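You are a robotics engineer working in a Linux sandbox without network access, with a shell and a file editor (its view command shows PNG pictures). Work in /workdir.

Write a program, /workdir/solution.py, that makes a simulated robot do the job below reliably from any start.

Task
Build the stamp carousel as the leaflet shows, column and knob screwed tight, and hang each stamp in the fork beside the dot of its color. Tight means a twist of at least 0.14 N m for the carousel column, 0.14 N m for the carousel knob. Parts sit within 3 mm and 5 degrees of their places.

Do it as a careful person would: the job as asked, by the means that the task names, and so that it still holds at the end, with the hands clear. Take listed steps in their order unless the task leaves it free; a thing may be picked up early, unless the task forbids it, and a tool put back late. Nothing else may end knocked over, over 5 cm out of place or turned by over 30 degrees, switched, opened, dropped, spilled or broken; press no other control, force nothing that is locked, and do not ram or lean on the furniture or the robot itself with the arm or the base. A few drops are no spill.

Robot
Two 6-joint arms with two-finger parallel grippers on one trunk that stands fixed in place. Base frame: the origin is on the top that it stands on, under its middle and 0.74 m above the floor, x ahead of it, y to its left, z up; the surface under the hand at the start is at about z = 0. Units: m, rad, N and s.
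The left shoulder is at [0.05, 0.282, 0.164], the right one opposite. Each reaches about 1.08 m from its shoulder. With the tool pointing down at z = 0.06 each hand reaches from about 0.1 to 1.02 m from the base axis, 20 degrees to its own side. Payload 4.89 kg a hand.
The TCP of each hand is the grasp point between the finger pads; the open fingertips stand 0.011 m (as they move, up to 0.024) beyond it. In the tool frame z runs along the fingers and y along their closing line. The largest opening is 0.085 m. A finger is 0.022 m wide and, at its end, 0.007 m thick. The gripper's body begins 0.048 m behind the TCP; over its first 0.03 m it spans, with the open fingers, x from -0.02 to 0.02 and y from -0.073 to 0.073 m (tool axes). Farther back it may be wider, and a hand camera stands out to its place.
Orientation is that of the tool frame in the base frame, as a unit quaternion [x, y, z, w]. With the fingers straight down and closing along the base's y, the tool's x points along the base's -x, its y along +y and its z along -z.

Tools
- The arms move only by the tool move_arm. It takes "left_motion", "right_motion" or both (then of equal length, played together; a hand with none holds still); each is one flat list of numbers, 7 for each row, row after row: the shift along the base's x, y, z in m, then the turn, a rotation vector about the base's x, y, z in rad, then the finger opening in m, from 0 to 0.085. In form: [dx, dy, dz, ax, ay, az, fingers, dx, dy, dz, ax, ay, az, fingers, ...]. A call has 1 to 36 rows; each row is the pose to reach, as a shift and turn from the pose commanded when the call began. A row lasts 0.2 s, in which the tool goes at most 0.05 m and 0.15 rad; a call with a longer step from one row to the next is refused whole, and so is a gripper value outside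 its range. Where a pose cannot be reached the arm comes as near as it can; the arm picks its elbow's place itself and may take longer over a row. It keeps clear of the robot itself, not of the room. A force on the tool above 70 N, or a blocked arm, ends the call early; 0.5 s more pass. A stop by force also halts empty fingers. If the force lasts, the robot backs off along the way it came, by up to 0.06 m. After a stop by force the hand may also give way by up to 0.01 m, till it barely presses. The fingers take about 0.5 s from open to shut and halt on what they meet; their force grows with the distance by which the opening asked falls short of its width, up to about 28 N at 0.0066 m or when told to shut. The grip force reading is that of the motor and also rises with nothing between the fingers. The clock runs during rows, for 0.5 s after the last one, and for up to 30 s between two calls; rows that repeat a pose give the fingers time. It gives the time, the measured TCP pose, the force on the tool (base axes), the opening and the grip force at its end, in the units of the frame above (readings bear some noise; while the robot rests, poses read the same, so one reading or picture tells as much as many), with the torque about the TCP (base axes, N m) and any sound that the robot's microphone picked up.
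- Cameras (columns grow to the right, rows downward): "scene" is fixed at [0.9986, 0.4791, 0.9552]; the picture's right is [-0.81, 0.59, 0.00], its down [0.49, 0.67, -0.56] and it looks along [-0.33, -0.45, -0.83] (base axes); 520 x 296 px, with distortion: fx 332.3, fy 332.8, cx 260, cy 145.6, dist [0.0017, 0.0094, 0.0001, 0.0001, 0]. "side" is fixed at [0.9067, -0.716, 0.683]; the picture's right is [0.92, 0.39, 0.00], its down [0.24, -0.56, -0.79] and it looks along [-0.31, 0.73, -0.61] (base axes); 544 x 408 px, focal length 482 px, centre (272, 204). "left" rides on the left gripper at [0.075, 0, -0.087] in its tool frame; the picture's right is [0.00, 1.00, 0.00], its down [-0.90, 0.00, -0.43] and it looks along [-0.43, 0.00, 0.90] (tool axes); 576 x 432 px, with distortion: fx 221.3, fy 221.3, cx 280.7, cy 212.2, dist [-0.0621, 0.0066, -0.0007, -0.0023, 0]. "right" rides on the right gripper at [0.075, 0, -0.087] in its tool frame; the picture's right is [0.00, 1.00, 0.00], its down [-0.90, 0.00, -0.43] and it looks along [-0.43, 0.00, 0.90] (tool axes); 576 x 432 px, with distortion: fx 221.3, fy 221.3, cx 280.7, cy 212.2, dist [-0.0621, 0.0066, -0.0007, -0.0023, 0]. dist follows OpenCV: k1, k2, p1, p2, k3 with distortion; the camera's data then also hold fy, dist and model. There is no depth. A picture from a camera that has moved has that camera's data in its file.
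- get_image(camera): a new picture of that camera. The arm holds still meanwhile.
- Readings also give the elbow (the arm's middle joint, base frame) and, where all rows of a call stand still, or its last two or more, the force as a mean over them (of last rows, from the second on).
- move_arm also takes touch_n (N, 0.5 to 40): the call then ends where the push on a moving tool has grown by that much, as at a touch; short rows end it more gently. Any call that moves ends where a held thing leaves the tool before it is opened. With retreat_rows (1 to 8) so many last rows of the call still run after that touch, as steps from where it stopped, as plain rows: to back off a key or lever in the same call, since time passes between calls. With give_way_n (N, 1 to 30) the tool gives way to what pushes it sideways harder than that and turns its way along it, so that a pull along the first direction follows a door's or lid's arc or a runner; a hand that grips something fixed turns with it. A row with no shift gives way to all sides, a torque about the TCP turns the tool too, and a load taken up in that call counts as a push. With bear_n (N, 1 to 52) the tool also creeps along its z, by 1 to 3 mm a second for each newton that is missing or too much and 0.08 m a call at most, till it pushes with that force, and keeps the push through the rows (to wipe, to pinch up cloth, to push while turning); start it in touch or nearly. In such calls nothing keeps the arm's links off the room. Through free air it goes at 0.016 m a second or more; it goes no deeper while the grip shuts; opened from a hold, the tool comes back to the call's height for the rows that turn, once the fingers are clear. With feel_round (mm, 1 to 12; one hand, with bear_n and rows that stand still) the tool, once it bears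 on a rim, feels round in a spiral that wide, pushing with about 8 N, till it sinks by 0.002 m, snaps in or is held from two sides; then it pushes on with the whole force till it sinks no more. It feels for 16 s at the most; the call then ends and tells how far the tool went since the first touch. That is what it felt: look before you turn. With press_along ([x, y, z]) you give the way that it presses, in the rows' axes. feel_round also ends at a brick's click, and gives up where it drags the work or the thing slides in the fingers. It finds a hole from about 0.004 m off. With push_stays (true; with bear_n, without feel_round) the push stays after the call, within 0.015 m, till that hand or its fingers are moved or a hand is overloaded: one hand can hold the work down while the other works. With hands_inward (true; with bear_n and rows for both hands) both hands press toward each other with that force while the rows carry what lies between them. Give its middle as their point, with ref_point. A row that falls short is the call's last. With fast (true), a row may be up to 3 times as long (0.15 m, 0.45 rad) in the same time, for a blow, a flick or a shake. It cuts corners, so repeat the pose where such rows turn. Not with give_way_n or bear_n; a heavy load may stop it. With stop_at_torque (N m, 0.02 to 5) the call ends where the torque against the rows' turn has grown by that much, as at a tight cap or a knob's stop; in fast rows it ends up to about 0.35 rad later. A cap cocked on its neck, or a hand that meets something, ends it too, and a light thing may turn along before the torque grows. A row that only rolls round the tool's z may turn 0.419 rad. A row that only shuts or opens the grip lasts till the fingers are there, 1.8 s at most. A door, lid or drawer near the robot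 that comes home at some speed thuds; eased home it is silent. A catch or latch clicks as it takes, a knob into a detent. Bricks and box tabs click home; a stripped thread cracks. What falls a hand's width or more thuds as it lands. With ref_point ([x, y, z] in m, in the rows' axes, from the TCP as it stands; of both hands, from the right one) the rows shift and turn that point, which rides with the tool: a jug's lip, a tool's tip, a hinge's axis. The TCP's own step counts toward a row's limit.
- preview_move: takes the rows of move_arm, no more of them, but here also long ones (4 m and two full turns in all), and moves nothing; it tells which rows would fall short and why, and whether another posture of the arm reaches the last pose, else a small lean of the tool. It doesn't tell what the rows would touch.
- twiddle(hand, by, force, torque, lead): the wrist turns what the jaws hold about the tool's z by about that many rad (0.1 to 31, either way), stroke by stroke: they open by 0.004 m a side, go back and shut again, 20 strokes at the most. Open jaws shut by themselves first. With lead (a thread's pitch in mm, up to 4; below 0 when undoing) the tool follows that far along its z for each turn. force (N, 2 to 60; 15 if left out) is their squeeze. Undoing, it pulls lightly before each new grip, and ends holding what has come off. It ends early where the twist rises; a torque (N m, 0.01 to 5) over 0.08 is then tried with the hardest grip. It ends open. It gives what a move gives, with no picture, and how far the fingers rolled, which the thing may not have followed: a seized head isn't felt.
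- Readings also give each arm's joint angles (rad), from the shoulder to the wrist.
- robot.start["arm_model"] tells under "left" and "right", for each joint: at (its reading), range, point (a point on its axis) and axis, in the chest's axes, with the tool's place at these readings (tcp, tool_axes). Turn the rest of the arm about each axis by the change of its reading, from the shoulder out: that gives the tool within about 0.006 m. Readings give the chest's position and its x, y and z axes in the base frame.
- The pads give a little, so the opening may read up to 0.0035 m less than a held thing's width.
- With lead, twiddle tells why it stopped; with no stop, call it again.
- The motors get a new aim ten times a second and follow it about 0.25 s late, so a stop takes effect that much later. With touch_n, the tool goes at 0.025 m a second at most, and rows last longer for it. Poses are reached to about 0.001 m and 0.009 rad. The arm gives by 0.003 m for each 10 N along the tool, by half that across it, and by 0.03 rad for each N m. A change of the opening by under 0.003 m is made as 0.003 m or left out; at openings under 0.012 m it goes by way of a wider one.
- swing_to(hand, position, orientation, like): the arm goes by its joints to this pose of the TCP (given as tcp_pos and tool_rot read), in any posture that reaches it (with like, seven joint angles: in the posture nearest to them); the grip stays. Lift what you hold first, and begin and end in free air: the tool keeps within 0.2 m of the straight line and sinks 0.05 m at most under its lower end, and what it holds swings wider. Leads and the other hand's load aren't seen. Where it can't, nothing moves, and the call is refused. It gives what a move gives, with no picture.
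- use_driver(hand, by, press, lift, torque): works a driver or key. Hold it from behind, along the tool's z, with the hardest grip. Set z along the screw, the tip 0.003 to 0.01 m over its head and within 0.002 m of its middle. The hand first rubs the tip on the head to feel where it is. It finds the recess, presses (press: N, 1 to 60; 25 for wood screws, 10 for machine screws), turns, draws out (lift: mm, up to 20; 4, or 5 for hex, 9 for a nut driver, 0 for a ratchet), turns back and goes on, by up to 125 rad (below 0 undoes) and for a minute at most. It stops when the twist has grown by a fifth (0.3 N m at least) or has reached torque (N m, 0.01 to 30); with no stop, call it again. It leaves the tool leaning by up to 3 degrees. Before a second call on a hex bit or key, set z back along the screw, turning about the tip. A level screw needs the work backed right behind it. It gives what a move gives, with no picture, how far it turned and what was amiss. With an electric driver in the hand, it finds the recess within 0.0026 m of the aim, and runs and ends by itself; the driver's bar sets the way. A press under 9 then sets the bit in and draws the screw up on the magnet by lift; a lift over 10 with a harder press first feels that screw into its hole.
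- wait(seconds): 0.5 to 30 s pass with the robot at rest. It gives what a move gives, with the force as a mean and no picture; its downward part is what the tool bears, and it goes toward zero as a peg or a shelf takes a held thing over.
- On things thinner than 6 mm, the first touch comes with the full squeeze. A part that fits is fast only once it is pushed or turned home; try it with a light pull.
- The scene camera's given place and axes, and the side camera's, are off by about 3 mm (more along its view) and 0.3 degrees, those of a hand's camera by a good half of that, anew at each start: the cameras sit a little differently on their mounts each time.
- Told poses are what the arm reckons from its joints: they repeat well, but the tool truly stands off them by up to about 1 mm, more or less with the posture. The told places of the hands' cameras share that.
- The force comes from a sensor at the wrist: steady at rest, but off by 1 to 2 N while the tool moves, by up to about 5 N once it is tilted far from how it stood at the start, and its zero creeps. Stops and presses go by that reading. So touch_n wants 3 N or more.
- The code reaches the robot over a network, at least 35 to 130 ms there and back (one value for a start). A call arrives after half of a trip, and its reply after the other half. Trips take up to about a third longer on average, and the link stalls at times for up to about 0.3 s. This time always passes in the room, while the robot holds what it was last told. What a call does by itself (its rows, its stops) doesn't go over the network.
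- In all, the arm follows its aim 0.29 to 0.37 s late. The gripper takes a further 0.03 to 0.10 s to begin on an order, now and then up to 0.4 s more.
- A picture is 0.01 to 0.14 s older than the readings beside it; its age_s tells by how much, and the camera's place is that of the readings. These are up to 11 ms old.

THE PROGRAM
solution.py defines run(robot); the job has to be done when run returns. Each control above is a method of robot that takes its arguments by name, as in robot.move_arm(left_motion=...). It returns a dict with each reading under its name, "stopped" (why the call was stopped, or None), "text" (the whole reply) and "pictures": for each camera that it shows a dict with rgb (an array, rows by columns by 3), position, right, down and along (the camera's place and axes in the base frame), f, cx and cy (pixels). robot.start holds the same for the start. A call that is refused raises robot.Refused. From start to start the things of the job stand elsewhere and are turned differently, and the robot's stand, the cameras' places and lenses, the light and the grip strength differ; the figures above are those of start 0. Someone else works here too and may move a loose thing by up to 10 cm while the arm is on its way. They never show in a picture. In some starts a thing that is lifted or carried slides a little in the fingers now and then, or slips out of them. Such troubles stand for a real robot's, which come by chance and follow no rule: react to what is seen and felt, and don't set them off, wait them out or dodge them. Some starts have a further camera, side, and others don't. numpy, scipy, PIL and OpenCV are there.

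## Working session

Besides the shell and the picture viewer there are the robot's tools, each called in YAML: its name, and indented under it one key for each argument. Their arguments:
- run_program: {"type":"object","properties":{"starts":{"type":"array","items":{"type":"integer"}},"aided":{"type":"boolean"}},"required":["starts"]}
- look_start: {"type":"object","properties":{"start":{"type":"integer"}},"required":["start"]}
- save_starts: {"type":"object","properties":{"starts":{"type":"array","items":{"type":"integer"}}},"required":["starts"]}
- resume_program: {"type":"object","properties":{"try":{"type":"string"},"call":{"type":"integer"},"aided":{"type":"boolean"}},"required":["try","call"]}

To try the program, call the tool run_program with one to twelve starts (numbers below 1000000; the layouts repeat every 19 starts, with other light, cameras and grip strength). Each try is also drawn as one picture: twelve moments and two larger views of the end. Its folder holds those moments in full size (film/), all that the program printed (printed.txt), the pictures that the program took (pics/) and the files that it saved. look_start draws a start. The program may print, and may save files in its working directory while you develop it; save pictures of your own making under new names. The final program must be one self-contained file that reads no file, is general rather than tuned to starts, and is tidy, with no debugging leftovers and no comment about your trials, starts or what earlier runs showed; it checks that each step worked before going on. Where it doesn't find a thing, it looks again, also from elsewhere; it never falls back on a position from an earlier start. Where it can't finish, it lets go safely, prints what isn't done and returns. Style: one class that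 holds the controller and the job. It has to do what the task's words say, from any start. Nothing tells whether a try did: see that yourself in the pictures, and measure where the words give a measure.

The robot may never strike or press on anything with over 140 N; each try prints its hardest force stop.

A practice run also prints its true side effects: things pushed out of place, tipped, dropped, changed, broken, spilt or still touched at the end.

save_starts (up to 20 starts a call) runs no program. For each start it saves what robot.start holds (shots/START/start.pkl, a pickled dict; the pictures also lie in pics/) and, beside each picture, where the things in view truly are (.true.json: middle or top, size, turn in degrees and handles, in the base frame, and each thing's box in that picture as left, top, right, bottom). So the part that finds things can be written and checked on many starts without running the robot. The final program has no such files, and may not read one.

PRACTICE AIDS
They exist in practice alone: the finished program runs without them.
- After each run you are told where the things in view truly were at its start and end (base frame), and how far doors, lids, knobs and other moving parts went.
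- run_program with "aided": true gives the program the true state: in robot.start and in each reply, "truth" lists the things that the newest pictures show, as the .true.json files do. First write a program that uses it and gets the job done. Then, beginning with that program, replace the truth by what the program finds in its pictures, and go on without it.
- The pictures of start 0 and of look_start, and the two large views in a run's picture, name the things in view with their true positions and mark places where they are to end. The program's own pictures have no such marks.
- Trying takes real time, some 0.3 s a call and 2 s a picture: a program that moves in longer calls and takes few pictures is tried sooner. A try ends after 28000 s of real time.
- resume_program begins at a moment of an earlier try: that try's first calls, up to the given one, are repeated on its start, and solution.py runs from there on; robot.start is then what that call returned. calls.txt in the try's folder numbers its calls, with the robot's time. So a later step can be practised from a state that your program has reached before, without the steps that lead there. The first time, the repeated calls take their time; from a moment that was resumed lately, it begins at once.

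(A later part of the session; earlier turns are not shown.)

```bash
cd /workdir; cat src/50_job*
```

```text
    # ------------------------------------------------------------------ the carousel

    def on_axis(self, height):
        """The upright pose at this height over the middle of the foot."""
        return self.pose((*self.things["foot"].pose[:2, 3], height))

    def hover(self, hand, aim, opening=WIDE_OPEN):
        """Brings a hand to a pose by the carousel, and looks how that stands. `aim` gives the pose anew after each look."""
        for _ in range(4):
            goal = aim()
            self.travel(hand, goal, opening)
            view = self.photograph(hand)
            if hand == self.holder:
                self.check_grip(view)
            if not self.track(self.anchor(), [view]):
                raise RuntimeError("the carousel isn't where it was")
            distance, angle = self.mismatch(goal, aim())
            if distance < 0.006 and angle < 6 * DEG:
                return
        raise RuntimeError("the carousel doesn't stand still")

    def turning_room(self, hand, name, tools):
        """Rates 36 tool poses round the carousel's axis by the room for a clockwise turn from each, and by how near they are."""
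        gaps = self.room(hand, name, tools, ("foot", *self.mounted))
        winding = abs(self.stances(hand, tools)[:, 3] - self.stances(hand, self.tool(hand))[3])
        return np.minimum(np.min([np.roll(gaps, ahead) for ahead in range(-1, 7)], 0), 0.02) - 0.001 * winding

    def turn_about_axis(self, hand, angle, **options):
        """Turns a hand clockwise about the carousel's axis. Tells whether it went on to the end."""
        centre = (self.on_axis(0) - self.tool(hand))[:3, 3] * (1, 1, 0)
        turns = np.outer(np.arange(2, angle / DEG + 1, 2) * DEG, (0, 0, 0, 0, 0, -1))
        return self.command(hand, turns, ref_point=centre.tolist(), **options)

    def thread_holds(self):
        """Gives the held part a turn under a light push, and tells whether it then stands a light pull."""
        self.turn_about_axis(self.holder, 46 * DEG, bear_n=3)
        before = self.tool(self.holder)
        self.creep(self.holder, self.raised(before, 0.007), 0.0005, 3)
        return (self.tool(self.holder) - before)[2, 3] < 0.004

    def seat(self, name):
        """Slips a part over its pin on the carousel's axis, and lets go of it."""
        meets, slipped, _ = SEATS[name]
        self.fetch(name, lambda: self.on_axis(slipped) @ self.spins(8), ("foot", *self.mounted))
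        hand, part = self.holder, self.things[name]
        spin = self.spins(36)[self.turning_room(hand, name, self.holding_at(self.on_axis(slipped) @ self.spins(36))).argmax()]
        for _ in range(3):
            self.hover(hand, lambda: self.holding_at(self.on_axis(meets + 0.03) @ spin))
            self.glide(hand, self.holding_at(self.on_axis(meets + 0.015) @ spin), 0.01)
            self.creep(hand, self.holding_at(self.on_axis(slipped - 0.005) @ spin), 0.001, 4)
            for _ in range(1 if name in THREAD_PITCH else 3):
                if part.pose[2, 3] > slipped + 0.001:
                    self.command(hand, np.zeros((2, 6)), bear_n=8, feel_round=4)
                    self.creep(hand, self.raised(self.tool(hand), slipped - 0.005 - part.pose[2, 3]), 0.001, 4)
            if self.thread_holds() if name in THREAD_PITCH else part.pose[2, 3] < meets - 0.012:
                part.pose = self.pose((*self.on_axis(0)[:2, 3], slipped), self.bearing(part.pose[:3, 0]) * UP)
                self.mounted.append(name)
                return self.withdraw(self.let_go(), 0.17)
            self.creep(hand, self.raised(self.tool(hand), meets + 0.03 - part.pose[2, 3]), touch=8)
        raise RuntimeError(f"the {name} doesn't slip on")

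    def reach_round(self, name, width, height, lean):
        """Brings open fingers down round a mounted part, to a height where it is so wide, with room to turn it. Gives the hand."""
        grasp = self.tool_poses((0, 0, 0, 0, lean, 0))
        grasp[:3, 3] = (self.things[name].pose[2, 3] + height) * UP - self.apply(grasp, (-0.011 * np.sign(lean), 0, self.fingertip(width)))
        grasps = self.spins(36) @ grasp
        merits = [self.turning_room(hand, name, self.on_axis(0) @ grasps) - 0.01 * (hand in self.parked) for hand in HANDS]
        which, spin = np.unravel_index(np.argmax(merits), np.shape(merits))
        hand, grasp = HANDS[which], grasps[spin]
        self.hover(hand, lambda: self.on_axis(0.175 - grasp[2, 3]) @ grasp, width + SPARE_OPENING)
        self.come_down(hand, name, self.on_axis(0) @ grasp)
        return hand

    def screw_in(self, name):
        """Turns a part that sits on its thread till it stops."""
        part, home = self.things[name], SEATS[name][2]
        hand = self.reach_round(name, GRIPS[name][0], GRIPS[name][1][0], 0)
        for _ in range(5):
            before = self.tool(hand)
            self.state = self.robot.twiddle(hand=hand, by=18, force=20, torque=0.1, lead=THREAD_PITCH[name])
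            self.fingers[hand] = self.opening(hand)
            part.pose[2, 3] = max(home, part.pose[2, 3] + (self.tool(hand) - before)[2, 3])
            if "too hard" in self.state["text"] or "twist at the wrist rose" in self.state["text"]:
                part.pose[2, 3] = home
                return self.withdraw(hand, 0.17)
        raise RuntimeError(f"the {name} doesn't screw in")

    def stalls(self, hand, width, angle, torque):
        """Grips the part between the fingers, turns it and lets go. Tells whether the twist rose to a torque within an angle."""
        self.set_fingers(hand, 0)
        stalled = abs(self.opening(hand) - width) < 0.004 and not self.turn_about_axis(hand, angle, stop_at_torque=torque)
        self.set_fingers(hand, width + SPARE_OPENING)
        return stalled

    def tighten(self, name):
        """Takes a screwed-in part where it is widest, turns it till it is well past tight, and tries that with a second grip."""
        width, height, lean = TIGHTENING_GRIPS[name]
        for torque in (0.23, 0.23, 0.2, 0.18):
            hand = self.reach_round(name, width, height, lean)
            tight = self.stalls(hand, width, 36 * DEG, torque) and self.stalls(hand, width, 16 * DEG, torque - 0.02)
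            self.withdraw(hand, 0.17)
            if tight:
                return
        raise RuntimeError(f"the {name} doesn't get tight")

    def mount(self, name):
        if name not in self.mounted:
            self.seat(name)
        if name in THREAD_PITCH:
            self.screw_in(name)
            self.tighten(name)

    # ------------------------------------------------------------------ the stamps

    def hanging(self, colour, outward=0.0, above=0.0):
        """The pose of a stamp in its fork, its label outward, or so far outward of and above that."""
        fork = self.things["wheel"].pose @ self.spins(8)[FORKS.index(colour)]
        return self.pose(self.apply(fork, (HANGING_RADIUS + outward, 0, 0)) + (above - 0.037) * UP, (self.bearing(fork[:3, 0]) + 90 * DEG) * UP)

    def hangs_well(self, colour, leeway):
        """Whether a stamp is in its place, within this share of what the job allows."""
        pose, wanted = self.things[colour].pose, self.hanging(colour)
        offset = self.middle(colour) - self.apply(wanted, self.shapes["stamp"].middle)
        twist = self.wrap(self.bearing(pose[:3, 0]) - self.bearing(wanted[:3, 0]))
        return np.linalg.norm(offset * (1, 1, 0.5)) < leeway * 3 * MM and abs(twist) < leeway * 5 * DEG and pose[2, 2] > np.cos(5 * DEG)

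    def slide_in(self, colour):
        """Fetches a stamp and slides it into its fork from outside, over the lips."""
        self.fetch(colour, lambda: self.hanging(colour)[None], ("wheel",))
        hand = self.holder
        self.hover(hand, lambda: self.holding_at(self.hanging(colour, 0.038, 0.05)))
        for _ in range(3):
            if not self.creep(hand, self.holding_at(self.hanging(colour, 0.038, OVER_THE_LIPS))):
                raise RuntimeError(f"the {colour} stamp met something beside the wheel")
            self.hover(hand, lambda: self.holding_at(self.hanging(colour, 0.038, OVER_THE_LIPS)))
            self.glide(hand, self.holding_at(self.hanging(colour, 0.030, OVER_THE_LIPS)), 0.004)
            self.mounted.append(colour)
            if self.creep(hand, self.holding_at(self.hanging(colour, 0, OVER_THE_LIPS)), 0.002, 4):
                return
            self.mounted.remove(colour)
        self.creep(hand, self.holding_at(self.hanging(colour, 0.038, OVER_THE_LIPS)))
        raise RuntimeError(f"the {colour} stamp doesn't slide into its fork")

    def set_right(self, hand, colour):
        """Lifts a stamp in its fork and brings it over its place."""
        plan = self.plan(colour, [hand], (0,), self.hanging(colour)[None], ("wheel",))
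        if plan and self.take(hand, colour, plan.grasp, 0.008):
            self.check_grip(self.photograph(hand))
            self.creep(hand, self.holding_at(self.hanging(colour, 0, 0.008)), 0.001, 4)

    def lower_into_fork(self):
        self.creep(self.holder, self.holding_at(self.hanging(self.held, 0, -0.001)), 0.001, 3)
        self.things[self.held].pose = self.hanging(self.held)
        self.withdraw(self.let_go(0.010), 0.17)

    def hang(self, colour, leeway=0.65):
        """Hangs a stamp in its fork, and sets it right till it is seen to hang well."""
        hand = self.nearest_hand(self.hanging(colour)[:3, 3])
        for attempt in range(4):
            if colour not in self.mounted:
                self.slide_in(colour)
            if self.held:
                hand = self.holder
                self.lower_into_fork()
            self.locate(hand, colour)
            if colour in self.mounted:
                if self.hangs_well(colour, leeway + 0.1 * attempt):
                    return
                self.set_right(hand, colour)
        raise RuntimeError(f"the {colour} stamp doesn't hang well")

    def inspect(self):
        """Looks at the finished carousel from all round, and sees to any stamp that has shifted."""
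        axis = self.on_axis(0.09)[:3, 3]
        hand = self.nearest_hand(axis)
        self.locate(hand, "wheel")
        views = self.look_round(hand, axis, self.bearing(self.things["wheel"].pose[:3, 0]), 8, 0.23)
        self.track("wheel", views)
        amiss = [colour for colour in HANGING_ORDER if not (self.track(colour, views) and self.hangs_well(colour, 0.8))]
        for colour in amiss:
            self.hang(colour, 0.8)

    # ------------------------------------------------------------------ the whole job

    @staticmethod
    def title(name):
        return name + " stamp" if name in FORKS else name

    def empty_hands(self):
        """Sets a held part down where there is room, and brings the hands back into free air."""
        name, hand = self.held, self.holder
        if name in self.mounted:
            self.lower_into_fork()
        elif name:
            self.creep(hand, self.raised(self.tool(hand), 0.03), touch=8)
            spots = np.array([*self.free_spots(name, np.linalg.norm(self.shapes[self.things[name].kind].points[:, :2], axis=1).max()), self.taken_from])
            gaps = self.clearance(hand, self.holding_at(self.raised(spots, 0.02)), self.opening(hand))
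            winding = abs(self.stances(hand, self.holding_at(spots))[:, 3] - self.stances(hand, self.tool(hand))[3])
            self.put_down(spots[np.argmax(np.minimum(gaps, 0.015) - 0.0005 * winding)])
        for hand in HANDS:
            self.withdraw(hand, 0.18)

    def recover(self):
        self.empty_hands()
        if self.tints:
            self.locate(self.nearest_hand(self.middle("foot")), self.anchor())

    def persevere(self, step, *arguments):
        """Does a step, with a fresh start after each setback. Tells whether it got done."""
        for attempt in range(7):
            try:
                if attempt:
                    self.recover()
                step(*arguments)
                return True
            except (RuntimeError, self.robot.Refused) as trouble:
                print(f"Setback: {trouble}.")
        return False

    def stand_clear(self):
        self.empty_hands()
        for hand, other in (HANDS, HANDS[::-1]):
            if hand not in self.parked:
                self.park(hand, self.tool(other)[None])

    def work(self):
        steps = {"finding the parts": (self.survey,)}
        steps.update({f"mounting the {name}": (self.mount, name) for name in SEATS})
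        steps.update({f"hanging the {colour} stamp": (self.hang, colour) for colour in HANGING_ORDER})
        steps["the last check"] = (self.inspect,)
        undone = list(itertools.dropwhile(lambda title: self.persevere(*steps[title]), steps))
        try:
            self.stand_clear()
        except (RuntimeError, self.robot.Refused) as trouble:
            print(f"Setback: {trouble}.")
            if self.held:
                self.creep(self.holder, self.raised(self.tool(self.holder), -self.tool(self.holder)[2, 3]))
                self.withdraw(self.let_go(), 0.18)
        print(f"Not done: {', '.join(undone)}." if undone else "The carousel is built and all stamps hang in their forks.")
```

```bash
cd /workdir; cat src/35_looking* src/40_handling*
```

```text
    # ------------------------------------------------------------------ looking

    def viewpoints(self, hand, point, azimuth, distance):
        """Tool poses, the best first, from which the hand's camera sees a point while it looks along an azimuth."""
        options = np.array(list(itertools.product(
            np.array([0, -15, 15, -35, 35, -60, 60, 180]) * DEG, np.array([0, -15, 20, 45]) * DEG, (0, -0.5, 0.5), (1, 1.25, 1.6))))
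        turn, tilt, aside, farther = options.T
        tools = self.tool_poses(np.c_[np.zeros((len(options), 3)), azimuth + turn, tilt, np.zeros(len(options))])
        sight = self.unit(np.c_[np.full(len(options), -0.42), aside, np.ones(len(options))])
        tools[:, :3, 3] = point - np.einsum("nij,nj->ni", tools[:, :3, :3], CAMERA + sight * (distance * farther)[:, None])
        wanted = self.unit(0.42 * self.heading(azimuth) - UP)
        astray = np.linalg.norm(np.einsum("nij,nj->ni", tools[:, :3, :3], sight) - wanted, axis=1)
        gaps = self.clearance(hand, tools, WIDE_OPEN)
        cost = 2 * astray + 0.5 * abs(tilt) + 0.5 * abs(aside) + farther - 40 * np.minimum(gaps, 0.025)
        order = np.argsort(cost)
        return tools[order][gaps[order] > 0.006]

    def view_of(self, hand, point, azimuth, distance):
        """A view of a point along about this azimuth, or None where the hand can't get one."""
        for rank in range(4):
            for tool in self.viewpoints(hand, point, azimuth, distance)[rank:rank + 1]:
                self.make_way(hand, tool)
                if self.follow(hand, tool, WIDE_OPEN):
                    return self.photograph(hand)
        return None

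    def look_round(self, hand, point, azimuth, count, distance):
        """Views of a point from evenly spaced sides, taken in the order that winds the wrist least."""
        yaw = self.stances(hand, self.tool(hand))[3]
        azimuths = np.sort(self.wrap(azimuth + np.arange(count) * 2 * np.pi / count))
        azimuths = azimuths if abs(azimuths[0] - yaw) < abs(azimuths[-1] - yaw) else azimuths[::-1]
        views = [self.view_of(hand, point, angle, distance) for angle in azimuths]
        return [view for view in views if view]

    def nearest_hand(self, point):
        """The hand that gets the better look at a point."""
        counts = [len(self.viewpoints(hand, point, 0.0, 0.3)) for hand in HANDS]
        own = int(point[1] < 0)
        return HANDS[own if 2 * counts[own] >= counts[1 - own] else 1 - own]

    def locate(self, hand, name):
        """Takes a close look at a thing from opposite sides; where it isn't there, looks for it further afield."""
        for count in (2, 2, 4, 6, 6):
            pose, before = self.things[name].pose, self.middle(name)
            if not self.upright(name):
                azimuth = self.bearing(pose[:3, 2]) + 90 * DEG
            else:
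                azimuth = self.bearing(pose[:3, 1]) if name in FORKS else 90 * DEG
            views = self.look_round(hand, before, azimuth, count, 0.23)
            self.track_others(name, views)
            if not views or not self.track(name, views):
                self.seek(name)
                continue
            sure = np.linalg.norm(self.middle(name) - before) < 0.02
            if name in FORKS and name not in self.mounted:
                sure = self.has_its_colour(name, views) and sure
                sure = sure and (not self.upright(name) or self.turn_to_label(name, views) or count > 4)
            if sure:
                self.lost.discard(name)
                return
        raise RuntimeError(f"the {self.title(name)} can't be made out")

    def seek(self, name):
        """Looks for a lost thing from higher up: round its last place, and then all over the work place."""
        last = self.middle(name) * (1, 1, 0)
        others = [self.middle(other) * (1, 1, 0) for other in (*TRAYS, "foot") if other in self.things]
        for place in (last, *(last + 0.2 * self.heading(np.arange(4) * 90 * DEG)), *others):
            views = self.look_round(self.nearest_hand(place), place, 45 * DEG, 4 if place is last else 2, 0.32)
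            if not views:
                continue
            self.track_others(name, views)
            if name in FORKS and name in self.mounted:
                if self.track(name, views):
                    return
                self.mounted.remove(name)
            if name not in ("foot", *self.mounted):
                self.lost.add(name)
            if self.track(name, views, 0.22, place):
                return
        raise RuntimeError(f"the {self.title(name)} is nowhere to be seen")

    # ------------------------------------------------------------------ the survey

    def overview(self):
        """Views of the whole work place: the hands look down and back from high over where they stand."""
        views = [self.photograph("scene")]
        for hand in HANDS:
            wrist = np.r_[self.tool(hand)[:2, 3], 0.62]
            for tilt in (40 * DEG, 0):
                goal = self.tool_poses((0, 0, 0, 0, tilt, 0))
                goal[:3, 3] = wrist + 0.242 * goal[:3, 2]
                self.glide(hand, self.raised(self.tool(hand), max(0, 0.378 - self.tool(hand)[2, 3])))
                self.glide(hand, goal)
                views.append(self.photograph(hand))
        return views

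    def register(self, names, kind, regions, reach):
        """Gives the missing ones of these names to the best fits in the regions, each a centre and its views."""
        missing = [name for name in names if name not in self.things]
        if not missing:
            return
        found = [row for centre, views in regions if views for row in self.search(None, kind, views, centre, reach, 10 + len(missing))]
        for _, pose in sorted(found, key=lambda row: -row[0]):
            middle = self.apply(pose, self.shapes[kind].middle)
            twin = any(np.linalg.norm(middle - self.middle(name)) < self.shapes[kind].extent[:2].min() * 1.8
                       for name in names if name in self.things)
            if missing and not twin and not self.overlaps(None, kind, pose):
                self.things[missing.pop(0)] = SimpleNamespace(kind=kind, pose=pose)

    def survey(self):
        """Finds all things of the job, and how the cameras sit on the hands."""
        whole = [((0.35, 0), self.overview())]
        self.register(["leaflet"], "leaflet", whole, 0.45)
        if self.leaflet_home is None and "leaflet" in self.things:
            self.leaflet_home = self.things["leaflet"].pose
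        self.register(TRAYS, "tray", whole, 0.5)
        self.register(["foot"], "foot", whole, 0.5)
        for place in itertools.product((0.5, 0.3), (0, 0.3, -0.3), [0]):
            if "foot" not in self.things:
                views = self.look_round(self.nearest_hand(np.array(place)), np.array(place), 90 * DEG, 2, 0.4)
                self.register(["foot"], "foot", [(place, views)], 0.25)
        if "foot" not in self.things:
            raise RuntimeError("the foot is nowhere to be seen")
        for hand in HANDS[::-1]:
            if hand not in self.mount_error:
                self.calibrate_on_foot(hand)
        self.find_parts()

    def calibrate_on_foot(self, hand):
        for _ in range(3):
            far = self.look_round(hand, self.middle("foot"), 0.0, 3, 0.34)
            if not far or not self.track("foot", far[-1:]):
                self.seek("foot")
                continue
            views = far + self.look_round(hand, self.middle("foot"), 45 * DEG, 4, 0.24)
            foot = self.things["foot"]
            fits = [self.fit("foot", "foot", foot.pose, [view], LEVEL, 0.008) for view in views]
            if min(score for _, score in fits) > 0.3 and max(self.mismatch(pose, foot.pose)[0] for pose, _ in fits) < 0.012:
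                return self.calibrate(hand, views)
        raise RuntimeError("the foot can't be made out")

    def find_parts(self):
        """Looks over the trays for the parts, and over the table round them while any is missing."""
        trays = sorted((self.middle(name) * (1, 1, 0) for name in TRAYS if name in self.things), key=lambda place: -place[1])
        round_foot = self.middle("foot") * (1, 1, 0) + 0.33 * self.heading(np.array([90, -90, 130, 50, -130, -50]) * DEG)
        seen = []
        for places in (trays, *round_foot[:, None]):
            regions = [(place, self.look_round(self.nearest_hand(place), place, 45 * DEG, 4, 0.34)) for place in places]
            seen += [view for _, views in regions for view in views]
            self.register(TRAYS, "tray", regions, 0.2)
            for name in set(TRAYS) & set(self.things):
                self.things[name].pose = self.fit(name, "tray", self.things[name].pose, self.shown(name, seen), LEVEL, 0.008)[0]
            for names, kind in ((["wheel"], "wheel"), (FORKS, "stamp"), (["knob"], "knob"), (["column"], "column")):
                self.register(names, kind, regions, 0.28)
            missing = [name for name in (*SEATS, *FORKS) if name not in self.things]
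            if not missing:
                return self.sort_stamps(seen)
        raise RuntimeError(f"{len(missing)} of the parts are nowhere to be seen")

    # ------------------------------------------------------------------ taking and putting down

    def grasps(self, name, leans):
        """Tool poses that take a part with the hand leaning by these angles, and a cost for each."""
        part = self.things[name]
        width, heights = GRIPS[part.kind]
        tip, upright = self.fingertip(width), self.upright(name)
        pads = self.hand_spheres(width + SPARE_OPENING)[:12]
        axis = UP if upright else part.pose[:3, 2]
        turns = HUB_FLATS if name == "wheel" else np.arange(24) * 15 * DEG
        yaws = self.bearing(part.pose[:3, 1]) + turns if upright else self.bearing(axis) + np.array([0, np.pi])
        tools, costs = [], []
        for yaw, lean, (rank, height) in itertools.product(yaws, np.array(leans) * DEG, enumerate(heights[:1] if upright else heights)):
            tool = self.tool_poses((0, 0, 0, yaw, lean, 0))
            corners = self.apply(tool, [(-0.011, 0, tip), (0.011, 0, tip)])
            on_axis = self.apply(tool, (-0.009 * np.clip(lean / (35 * DEG), -1, 1) if upright else 0, 0, tip))
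            beyond = ((on_axis - corners) @ axis).max() if upright else 0
            tool[:3, 3] = self.apply(part.pose, (0, 0, height + beyond)) - on_axis
            tool[2, 3] += 0 if upright else np.clip(self.ground(tool[:3, 3]) + 0.0025 - tool[2, 3] - corners[:, 2].min(), -0.008, 0.003)
            if upright or (self.distances(part.kind, part.pose, self.apply(tool, pads[:, :3])) - pads[:, 3]).min() > 0.002:
                tools.append(tool)
                costs.append(0.1 * rank + (abs(lean) if upright else 0))
        tools = np.reshape(tools, (-1, 4, 4))
        return tools, np.array(costs) + sum(2 * np.exp(-self.astray(tools, miss) / 0.02) for miss in self.misses)

    def room(self, hand, name, tools, ignore=()):
        """The gap that the hand leaves as it comes down to each of these poses and shuts on a part, or lets go of it."""
        width, ignore = GRIPS[self.things[name].kind][0], (name, *ignore)
        way = np.array([self.raised(tools, height) for height in (0, 0.012, 0.03, 0.06, 0.1)])
        return np.minimum(self.clearance(hand, way, width + SPARE_OPENING, ignore).min(0), self.clearance(hand, tools, width, ignore))

    def plan(self, name, hands, leans, goals, ignore=()):
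        """The roomiest way to take a part and bring it to one of the goals, or None."""
        grasps, costs = self.grasps(name, leans)
        if not len(grasps) or not len(goals):
            return None
        grips = np.linalg.inv(grasps) @ self.things[name].pose
        if name in FORKS and len(goals) == 1:
            costs = costs + 0.6 * abs(grips[:, 0, 0]) + 0.2 * (grips[:, 0, 1] < 0)
        best = None
        for hand in hands:
            gaps = self.room(hand, name, grasps, ignore if name in self.mounted else ())
            cost = costs + np.linalg.norm(self.middle(name) - self.shoulder(hand)) + 0.008 / np.clip(gaps, 0.001, 0.012)
            for index in [index for index in np.argsort(cost) if gaps[index] > 0.001][:16]:
                if best and cost[index] + 0.008 / 0.012 >= best.cost:
                    break
                places = goals @ np.linalg.inv(grips[index])
                place_gaps = self.room(hand, name, places, ignore)
                winding = abs(self.stances(hand, places)[:, 3] - self.stances(hand, grasps[index])[3])
                total = np.where(place_gaps > 0.001, cost[index] + 0.008 / np.clip(place_gaps, 0.001, 0.012) + 0.01 * winding, np.inf)
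                ends = self.raised(np.array([grasps[index], places[total.argmin()]]), 0.1)
                if total.min() < (best.cost if best else np.inf) and all(self.route(hand, end, 0.04, alone=True) is not None for end in ends):
                    best = SimpleNamespace(cost=total.min(), hand=hand, grasp=grasps[index], goal=goals[total.argmin()])
        return best

    def free_spots(self, name, footprint):
        """Upright poses on the level among the things of the job, where a part of this radius is clear of all else."""
        corners = [self.apply(thing.pose, self.shapes[thing.kind].hull) for thing in self.things.values() if thing.kind not in GRIPS]
        table = cv2.convexHull(np.vstack([*corners, np.zeros(3)])[:, :2].astype(np.float32))
        spots = self.middle("foot") * (1, 1, 0) + [(x, y, 0) for x, y in itertools.product(np.arange(-0.45, 0.45, 0.015), repeat=2)]
        spots = spots[[cv2.pointPolygonTest(table, (x, y), True) > footprint for x, y, _ in spots]]
        spots[:, 2] = [self.ground(spot) for spot in spots]
        gaps = np.full(len(spots), 0.06)
        for other, thing in self.things.items():
            if other != name:
                gap = np.min([self.distances(thing.kind, thing.pose, spots + z * UP) for z in (0.004, 0.05, 0.09)], 0) - footprint
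                gaps = np.minimum(gaps, np.where(gap > 0.01, 0.06, gap) if thing.kind == "tray" else gap)
        spots = spots[gaps > 0.01][np.argsort((0.05 * np.linalg.norm(spots - self.middle(name), axis=1) - gaps)[gaps > 0.01])]
        chosen, above = [], self.raised(self.spins(4) @ self.tool_poses(np.zeros(6)), GRIPS[self.things[name].kind][1][0] + 0.024)
        while len(spots) and len(chosen) < 8:
            reachable = max(self.room(hand, name, self.pose(spots[0]) @ above).max() for hand in HANDS) > 0.01
            chosen += [spots[0]] * int(reachable)
            spots = spots[np.linalg.norm(spots - spots[0], axis=1) > (0.05 if reachable else 0.025)]
        return np.reshape([self.pose(spot) @ spin for spot in chosen for spin in self.spins(8)], (-1, 4, 4))

    def plan_clearing(self, name, hands):
        """A way to stand a part on a free spot, or else to lay it there so that it can be stood up next."""
        part = self.things[name]
        shape = self.shapes[part.kind]
        spots = self.free_spots(name, np.linalg.norm(shape.points[:, :2], axis=1).max())
        if self.upright(name):
            return self.plan(name, hands, (0, 15, -15, 30, -30, 45), spots)
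        plan = self.plan(name, hands, (45, 38, 52, 60), spots)
        if plan:
            return plan
        lying = self.free_spots(name, shape.radius) @ self.pose(-self.middle(name) * (1, 1, 0) - self.ground(self.middle(name)) * UP)
        grasps, _ = self.grasps(name, (45,))
        following = lying[:, None] @ grasps[grasps[:, :3, 2] @ part.pose[:3, 2] < 0]
        if following.size:
            gaps = np.max([self.room(hand, name, following).max(1) for hand in HANDS], 0)
            lying = lying[gaps >= min(gaps.max(), 0.008)]
        return self.plan(name, hands, (0, 20, -20, 40), lying @ part.pose)

    def fetch(self, name, goals, ignore=()):
        """Takes up a part, with the hand straight above it, so that it can be brought to one of the goals.

        A part that lies, or that the hand can't come straight down on, is first stood on a free spot.
        """
        def make_plan():
            direct = self.plan(name, HANDS, (0,), goals(), ignore) if self.upright(name) else None
            return direct, direct or self.plan_clearing(name, HANDS)

        self.clear_the_way()
        for _ in range(7):
            plan = None if name in self.lost else make_plan()[1]
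            hand = plan.hand if plan else self.nearest_hand(self.middle(name))
            self.locate(hand, name)
            direct, plan = make_plan()
            if plan is None:
                self.make_room(name)
            elif plan.hand == hand and self.take(hand, name, plan.grasp):
                if direct:
                    return
                self.put_down(plan.goal)
        raise RuntimeError(f"the {self.title(name)} can't be taken")

    def make_room(self, name):
        """Clears the way to a part that the hands can't get at: turns the leaflet a little, or moves the nearest loose part."""
        for place in self.leaflet_places()[:8]:
            if self.with_leaflet_at(place, self.plan_clearing, name, HANDS):
                return self.shift_leaflet(place)
        loose = [other for other in (*SEATS, *FORKS) if other != name and other not in self.mounted]
        for other in sorted(loose, key=lambda other: np.linalg.norm(self.middle(other) - self.middle(name)))[:2]:
            plan = self.plan_clearing(other, HANDS)
            if plan:
                self.locate(plan.hand, other)
                plan = self.plan_clearing(other, [plan.hand])
            if plan and self.take(plan.hand, other, plan.grasp):
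                return self.put_down(plan.goal)
        raise RuntimeError(f"the hands can't get at the {self.title(name)}")

    def come_down(self, hand, name, grasp):
        """Brings open fingers down round a part, to a pose or till just above what it rests on."""
        if not self.creep(hand, grasp):
            if self.mismatch(self.tool(hand), grasp)[0] > 0.004:
                self.snags[hand] += [grasp] * ("out of reach" in self.state["text"])
                raise RuntimeError(f"the fingers met something on their way to the {self.title(name)}")
            self.glide(hand, self.raised(self.tool(hand), 0.002))

    def take(self, hand, name, grasp, lift=0.05):
        """Grips a part and lifts it. Gives False, with the hand above it, if it isn't where it was seen."""
        part = self.things[name]
        width = GRIPS[part.kind][0]
        top = self.apply(part.pose, self.shapes[part.kind].hull)[:, 2].max()
        self.travel(hand, self.raised(grasp, top + 0.045 - grasp[2, 3]), width + SPARE_OPENING)
        pose, score = self.fit(name, part.kind, part.pose, [self.photograph(hand)], LEVEL)
        shift = self.apply(pose, self.shapes[part.kind].middle) - self.middle(name)
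        if score < 0.65 * GOOD_FIT[part.kind] or np.linalg.norm(shift) > 0.005:
            return False
        sideways = self.pose(shift @ grasp[:3, 1] * grasp[:3, 1])
        part.pose = sideways @ part.pose
        self.misses.append(grasp)
        self.come_down(hand, name, sideways @ grasp)
        self.set_fingers(hand, 0)
        if abs(self.opening(hand) - width) > 0.004:
            self.set_fingers(hand, max(width, self.opening(hand)) + SPARE_OPENING)
            raise RuntimeError(f"the fingers missed the {self.title(name)}")
        self.held, self.holder, self.taken_from = name, hand, part.pose
        self.grip = np.linalg.inv(self.tool(hand)) @ part.pose
        self.creep(hand, self.raised(self.tool(hand), lift), touch=10)
        self.misses.pop()
        return True

    def check_grip(self, view):
        """Corrects, from a view of the holding hand, how the part sits in the fingers.

        The fingers' play lets it stand a little to a side; any other change counts only where the view is plain about it.
        """
        part, tool = self.things[self.held], self.tool(self.holder)
        shifted = np.array(ROCKING) * (1, 1, 1, 1, 1, 1e-4)
        pose, score = self.fit(self.held, part.kind, part.pose, [view], shifted)
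        guesses = [self.pose(x * tool[:3, 0] + z * tool[:3, 2]) @ part.pose for x in (-0.005, 0, 0.005) for z in (-0.003, 0.003, 0.009)]
        fits = [self.fit(self.held, part.kind, guess, [view], SLID, axes=tool[:3, :3]) for guess in guesses]
        pose, score = max([(pose, score + (0.15 if score > 0.5 else 0.1)), *fits], key=lambda row: row[1])
        if score > GOOD_FIT[part.kind]:
            part.pose, self.grip = pose, np.linalg.inv(tool) @ pose

    def holding_at(self, pose):
        """The tool pose that brings the held part to a pose."""
        return pose @ np.linalg.inv(self.grip)

    def let_go(self, spare=SPARE_OPENING):
        """Opens the fingers round the held part. Gives the hand."""
        hand = self.holder
        self.held = self.holder = None
        self.set_fingers(hand, self.opening(hand) + spare)
        return hand

    def withdraw(self, hand, height):
        """Takes the empty hand straight up till its TCP is at this height."""
        if self.tool(hand)[2, 3] < height - 0.002:
            self.glide(hand, self.raised(self.tool(hand), height - self.tool(hand)[2, 3]), 0.012)

    def put_down(self, goal):
        """Sets the held part on the table or a tray, and lets go of it."""
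        hand, name = self.holder, self.held
        self.travel(hand, self.holding_at(self.raised(goal, 0.04)))
        view = self.photograph(hand)
        self.check_grip(view)
        self.track_others(name, [view])
        if self.clearance(hand, self.holding_at(self.raised(goal, 0.008)), self.opening(hand), TRAYS) < -0.002:
            raise RuntimeError(f"the spot for the {self.title(name)} is taken")
        self.creep(hand, self.holding_at(self.raised(goal, 0.012)))
        self.creep(hand, self.holding_at(self.raised(goal, -0.012)), 0.001, 4)
        self.things[name].pose = goal
        self.withdraw(self.let_go(), 0.15)
```

```bash
cd /workdir; cat dev/L.sh; dev/L.sh 032_start124 'STEP|SETBACK|DROP|thread|stalls|twiddle|took|LOST|SLID|MOVED|seek' 200 | head -70
```

```text
#!/bin/bash
# L.sh run [pattern] [width]
grep -aE "${2:-.}" /workdir/runs/$1/log.txt | sed "s/move_arm //; s/'//g; s/  */ /g; s/Stopped at row/stop/; s/the push on the tool had grown.*//" | cut -c1-${3:-190}
[0 0] STEP survey
[60 126] STEP mount column
[72 176] MOVED leaflet [0.205, -0.028, 0.133] -> [0.21, -0.003, 0.133] yaw 80.0 81.0 tilt 0
[94 238] took False [0.61] 0.0303
[109 279] took True [0.61] 0.016
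[144 394] took True [0.61] 0.016
[164 445] took True [0.57] 0.0156
[172 466] thread True z=0.0252 -> 0.0251 column d=(-0.6,-2.0,z0.2) tilt0.2/0
[178 539] twiddle r {hand: right, by: 18, force: 20, torque: 0.1, lead: 1.25} z=0.0834 F [-0.3 0. 1.3] Mz 0.02 w 0.0252 | fingers rolled: 16.755 strokes: 6
[179 583] twiddle r {hand: right, by: 18, force: 20, torque: 0.1, lead: 1.25} z=0.0814 F [-0.4 0.1 1.3] Mz 0.01 w 0.0252 | the twist at the wrist rose to the torque asked for fingers rolled: 7.173 str
[187 607] stalls False 0.23 turned 36.1 open Mz -0.08 [(foot, -92.0), (column, 113.0), (knob, 61.0)]
[194 626] stalls True 0.23 turned 5.4 open Mz 0.07 [(foot, -92.0), (column, 107.0), (knob, 61.0)]
[197 630] stalls True 0.21000000000000002 turned 2.6 open Mz 0.04 [(foot, -93.0), (column, 105.0), (knob, 61.0)]
[198 634] STEP mount wheel
[210 660] took True [0.85] 0.0258
[219 684] STEP mount knob
[233 722] took True [0.92] 0.0296
[235 727] DROP knob [0.487 0.162 0.211]
[236 728] SLID knob [ 0.3 -0.2 16. ] -> [-102.8 15.9 191.4] tilt 23 open 0.0401
[237 730] SETBACK RuntimeError(the knob slipped out of the fingers)
[243 742] STEP mount knob
[254 767] took True [0.6] 0.0299
[264 792] thread True z=0.1111 -> 0.1108 knob d=(1.5,2.4,0.1) tilt0.2/19
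[270 864] twiddle l {hand: left, by: 18, force: 20, torque: 0.1, lead: 1.05} z=0.1386 F [-0.4 -0.9 -1.2] Mz 0.01 w 0.0445 | fingers rolled: 17.994 strokes: 7
[271 926] twiddle l {hand: left, by: 18, force: 20, torque: 0.1, lead: 1.05} z=0.1394 F [-0.2 -0.9 -1.9] Mz 0.0 w 0.0449 | fingers rolled: 16.755 strokes: 6
[272 988] twiddle l {hand: left, by: 18, force: 20, torque: 0.1, lead: 1.05} z=0.1427 F [-0.1 -1.1 -1.6] Mz 0.0 w 0.0449 | fingers rolled: 15.708 strokes: 6
[273 1028] twiddle l {hand: left, by: 18, force: 20, torque: 0.1, lead: 1.05} z=0.1503 F [-0.3 -0.8 -1.3] Mz 0.01 w 0.0 | the grip shut on nothing fingers rolled: 6.283 strokes: 3 stopped: the grip sh
[274 1031] twiddle l {hand: left, by: 18, force: 20, torque: 0.1, lead: 1.05} z=0.1503 F [-0.1 -0.9 -1.3] Mz 0.02 w 0.0 | the jaws are shut, and hold nothing fingers rolled: 0.0 strokes: 0 stopped: th
[274 1031] SETBACK RuntimeError("the knob doesnt screw in")
[281 1046] STEP mount knob
[286 1055] twiddle l {hand: left, by: 18, force: 20, torque: 0.1, lead: 1.05} z=0.1506 F [-0.2 -1. -1.1] Mz 0.02 w 0.0 | the jaws are shut, and hold nothing fingers rolled: 0.0 strokes: 0 stopped: the
[287 1057] twiddle l {hand: left, by: 18, force: 20, torque: 0.1, lead: 1.05} z=0.1506 F [-0.5 -0.9 -1.2] Mz 0.01 w 0.0 | the jaws are shut, and hold nothing fingers rolled: 0.0 strokes: 0 stopped: th
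[288 1060] twiddle l {hand: left, by: 18, force: 20, torque: 0.1, lead: 1.05} z=0.1506 F [-0.3 -1.1 -1.3] Mz 0.01 w 0.0 | the jaws are shut, and hold nothing fingers rolled: 0.0 strokes: 0 stopped: th
[289 1062] twiddle l {hand: left, by: 18, force: 20, torque: 0.1, lead: 1.05} z=0.1506 F [-0.1 -1. -1.2] Mz 0.01 w 0.0 | the jaws are shut, and hold nothing fingers rolled: 0.0 strokes: 0 stopped: the
[290 1064] twiddle l {hand: left, by: 18, force: 20, torque: 0.1, lead: 1.05} z=0.1506 F [-0.4 -1.2 -1.1] Mz 0.01 w 0.0 | the jaws are shut, and hold nothing fingers rolled: 0.0 strokes: 0 stopped: th
[290 1064] SETBACK RuntimeError("the knob doesnt screw in")
[297 1077] STEP mount knob
[302 1086] twiddle l {hand: left, by: 18, force: 20, torque: 0.1, lead: 1.05} z=0.1508 F [-0.4 -1.1 -1.4] Mz 0.0 w 0.0 | the jaws are shut, and hold nothing fingers rolled: 0.0 strokes: 0 stopped: the
[303 1089] twiddle l {hand: left, by: 18, force: 20, torque: 0.1, lead: 1.05} z=0.1508 F [ 0.2 -1.2 -1.4] Mz -0.01 w 0.0 | the jaws are shut, and hold nothing fingers rolled: 0.0 strokes: 0 stopped: t
[304 1091] twiddle l {hand: left, by: 18, force: 20, torque: 0.1, lead: 1.05} z=0.1508 F [-0.1 -1.2 -1.6] Mz -0.01 w 0.0 | the jaws are shut, and hold nothing fingers rolled: 0.0 strokes: 0 stopped: t
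[305 1093] twiddle l {hand: left, by: 18, force: 20, torque: 0.1, lead: 1.05} z=0.1507 F [-0.1 -0.9 -1.2] Mz 0.0 w 0.0 | the jaws are shut, and hold nothing fingers rolled: 0.0 strokes: 0 stopped: the
[306 1096] twiddle l {hand: left, by: 18, force: 20, torque: 0.1, lead: 1.05} z=0.1508 F [-0.2 -1. -1.5] Mz -0.01 w 0.0 | the jaws are shut, and hold nothing fingers rolled: 0.0 strokes: 0 stopped: th
[306 1096] SETBACK RuntimeError("the knob doesnt screw in")
[313 1109] STEP mount knob
[318 1117] twiddle l {hand: left, by: 18, force: 20, torque: 0.1, lead: 1.05} z=0.1515 F [-0.2 -0.9 -0.9] Mz 0.03 w 0.0 | the jaws are shut, and hold nothing fingers rolled: 0.0 strokes: 0 stopped: th
[319 1120] twiddle l {hand: left, by: 18, force: 20, torque: 0.1, lead: 1.05} z=0.1515 F [-0.4 -1.2 -1.2] Mz 0.02 w 0.0 | the jaws are shut, and hold nothing fingers rolled: 0.0 strokes: 0 stopped: th
[320 1122] twiddle l {hand: left, by: 18, force: 20, torque: 0.1, lead: 1.05} z=0.1515 F [-0.4 -1. -1.2] Mz 0.03 w 0.0 | the jaws are shut, and hold nothing fingers rolled: 0.0 strokes: 0 stopped: the
[321 1124] twiddle l {hand: left, by: 18, force: 20, torque: 0.1, lead: 1.05} z=0.1515 F [-0.6 -0.9 -0.9] Mz 0.02 w 0.0 | the jaws are shut, and hold nothing fingers rolled: 0.0 strokes: 0 stopped: th
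[322 1127] twiddle l {hand: left, by: 18, force: 20, torque: 0.1, lead: 1.05} z=0.1515 F [-0.4 -0.9 -0.9] Mz 0.02 w 0.0 | the jaws are shut, and hold nothing fingers rolled: 0.0 strokes: 0 stopped: th
[322 1127] SETBACK RuntimeError("the knob doesnt screw in")
[329 1140] STEP mount knob
[334 1148] twiddle l {hand: left, by: 18, force: 20, torque: 0.1, lead: 1.05} z=0.1512 F [-0.5 -1. -1.3] Mz 0.03 w 0.0 | the jaws are shut, and hold nothing fingers rolled: 0.0 strokes: 0 stopped: the
[335 1151] twiddle l {hand: left, by: 18, force: 20, torque: 0.1, lead: 1.05} z=0.1512 F [-0.3 -1.1 -1.2] Mz 0.03 w 0.0 | the jaws are shut, and hold nothing fingers rolled: 0.0 strokes: 0 stopped: th
[336 1153] twiddle l {hand: left, by: 18, force: 20, torque: 0.1, lead: 1.05} z=0.1512 F [-0.5 -0.9 -1.2] Mz 0.03 w 0.0 | the jaws are shut, and hold nothing fingers rolled: 0.0 strokes: 0 stopped: th
[337 1155] twiddle l {hand: left, by: 18, force: 20, torque: 0.1, lead: 1.05} z=0.1512 F [-0.5 -0.9 -1.4] Mz 0.02 w 0.0 | the jaws are shut, and hold nothing fingers rolled: 0.0 strokes: 0 stopped: th
[338 1158] twiddle l {hand: left, by: 18, force: 20, torque: 0.1, lead: 1.05} z=0.1512 F [-0.5 -0.9 -1.2] Mz 0.03 w 0.0 | the jaws are shut, and hold nothing fingers rolled: 0.0 strokes: 0 stopped: th
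[338 1158] SETBACK RuntimeError("the knob doesnt screw in")
[345 1170] STEP mount knob
[350 1180] twiddle l {hand: left, by: 18, force: 20, torque: 0.1, lead: 1.05} z=0.1514 F [-0.2 -1.2 -1. ] Mz 0.03 w 0.0 | the jaws are shut, and hold nothing fingers rolled: 0.0 strokes: 0 stopped: th
[351 1182] twiddle l {hand: left, by: 18, force: 20, torque: 0.1, lead: 1.05} z=0.1514 F [ 0. -1.1 -1.5] Mz 0.03 w 0.0 | the jaws are shut, and hold nothing fingers rolled: 0.0 strokes: 0 stopped: the
[352 1184] twiddle l {hand: left, by: 18, force: 20, torque: 0.1, lead: 1.05} z=0.1514 F [-0.1 -1.2 -1.3] Mz 0.02 w 0.0 | the jaws are shut, and hold nothing fingers rolled: 0.0 strokes: 0 stopped: th
[353 1187] twiddle l {hand: left, by: 18, force: 20, torque: 0.1, lead: 1.05} z=0.1514 F [-0.1 -1.1 -1.4] Mz 0.03 w 0.0 | the jaws are shut, and hold nothing fingers rolled: 0.0 strokes: 0 stopped: th
[354 1189] twiddle l {hand: left, by: 18, force: 20, torque: 0.1, lead: 1.05} z=0.1514 F [ 0. -0.9 -1.3] Mz 0.03 w 0.0 | the jaws are shut, and hold nothing fingers rolled: 0.0 strokes: 0 stopped: the
[354 1189] SETBACK RuntimeError("the knob doesnt screw in")
```

```bash
cd /workdir; dev/L.sh 032_start118 'STEP|SETBACK|DROP|thread|stalls|twiddle|took|LOST|SLID|MOVED|seek' 200 | head -50
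```

```text
[0 0] STEP survey
[60 123] STEP mount column
[73 175] took True [0.7] 0.016
[81 196] thread True z=0.0250 -> 0.0249 column d=(0.3,0.2,z0.0) tilt0.1/0
[87 272] twiddle l {hand: left, by: 18, force: 20, torque: 0.1, lead: 1.25} z=0.0810 F [-0.4 -0.4 0.2] Mz 0.01 w 0.0248 | fingers rolled: 17.994 strokes: 7
[88 307] twiddle l {hand: left, by: 18, force: 20, torque: 0.1, lead: 1.25} z=0.0799 F [ 0. -0.2 -0.1] Mz 0.01 w 0.0248 | the twist at the wrist rose to the torque asked for fingers rolled: 6.039 stro
[96 330] stalls True 0.23 turned 11.3 open Mz -0.11 [(foot, 79.0), (column, 90.0), (knob, -22.0)]
[99 334] stalls True 0.21000000000000002 turned 0.6 open Mz -0.11 [(foot, 79.0), (column, 90.0), (knob, -22.0)]
[100 338] STEP mount wheel
[113 370] took True [0.79] 0.0256
[116 378] DROP wheel [0.546 0.064 0.177]
[117 380] SLID wheel [ 1.5 -0. 21.9] -> [ 1.9 4. 57.6] tilt 52 open 0.0357
[118 381] SETBACK RuntimeError(the wheel slipped out of the fingers)
[122 396] MOVED wheel [0.548, 0.068, 0.119] -> [0.544, 0.063, 0.098] yaw 118.0 137.0 tilt 0
[126 403] seek foot
[144 441] seek foot
[165 482] seek foot
[190 529] seek foot
[215 575] seek foot
[228 602] SETBACK in recover RuntimeError("the foot cant be made out")
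[233 613] seek foot
[251 649] seek foot
[272 692] seek foot
[297 738] seek foot
[322 784] seek foot
[335 810] SETBACK in recover RuntimeError("the foot cant be made out")
[340 820] seek foot
[358 858] seek foot
[379 899] seek foot
[404 945] seek foot
[429 992] seek foot
[442 1020] SETBACK in recover RuntimeError("the foot cant be made out")
[447 1030] seek foot
[465 1066] seek foot
[486 1109] seek foot
[511 1155] seek foot
[536 1201] seek foot
[549 1227] SETBACK in recover RuntimeError("the foot cant be made out")
[554 1237] seek foot
[572 1275] seek foot
[593 1316] seek foot
[618 1363] seek foot
[643 1408] seek foot
[656 1436] SETBACK in recover RuntimeError("the foot cant be made out")
[661 1447] seek foot
[679 1483] seek foot
[700 1526] seek foot
[725 1572] seek foot
[750 1618] seek foot
[763 1645] SETBACK in recover RuntimeError("the foot cant be made out")
```

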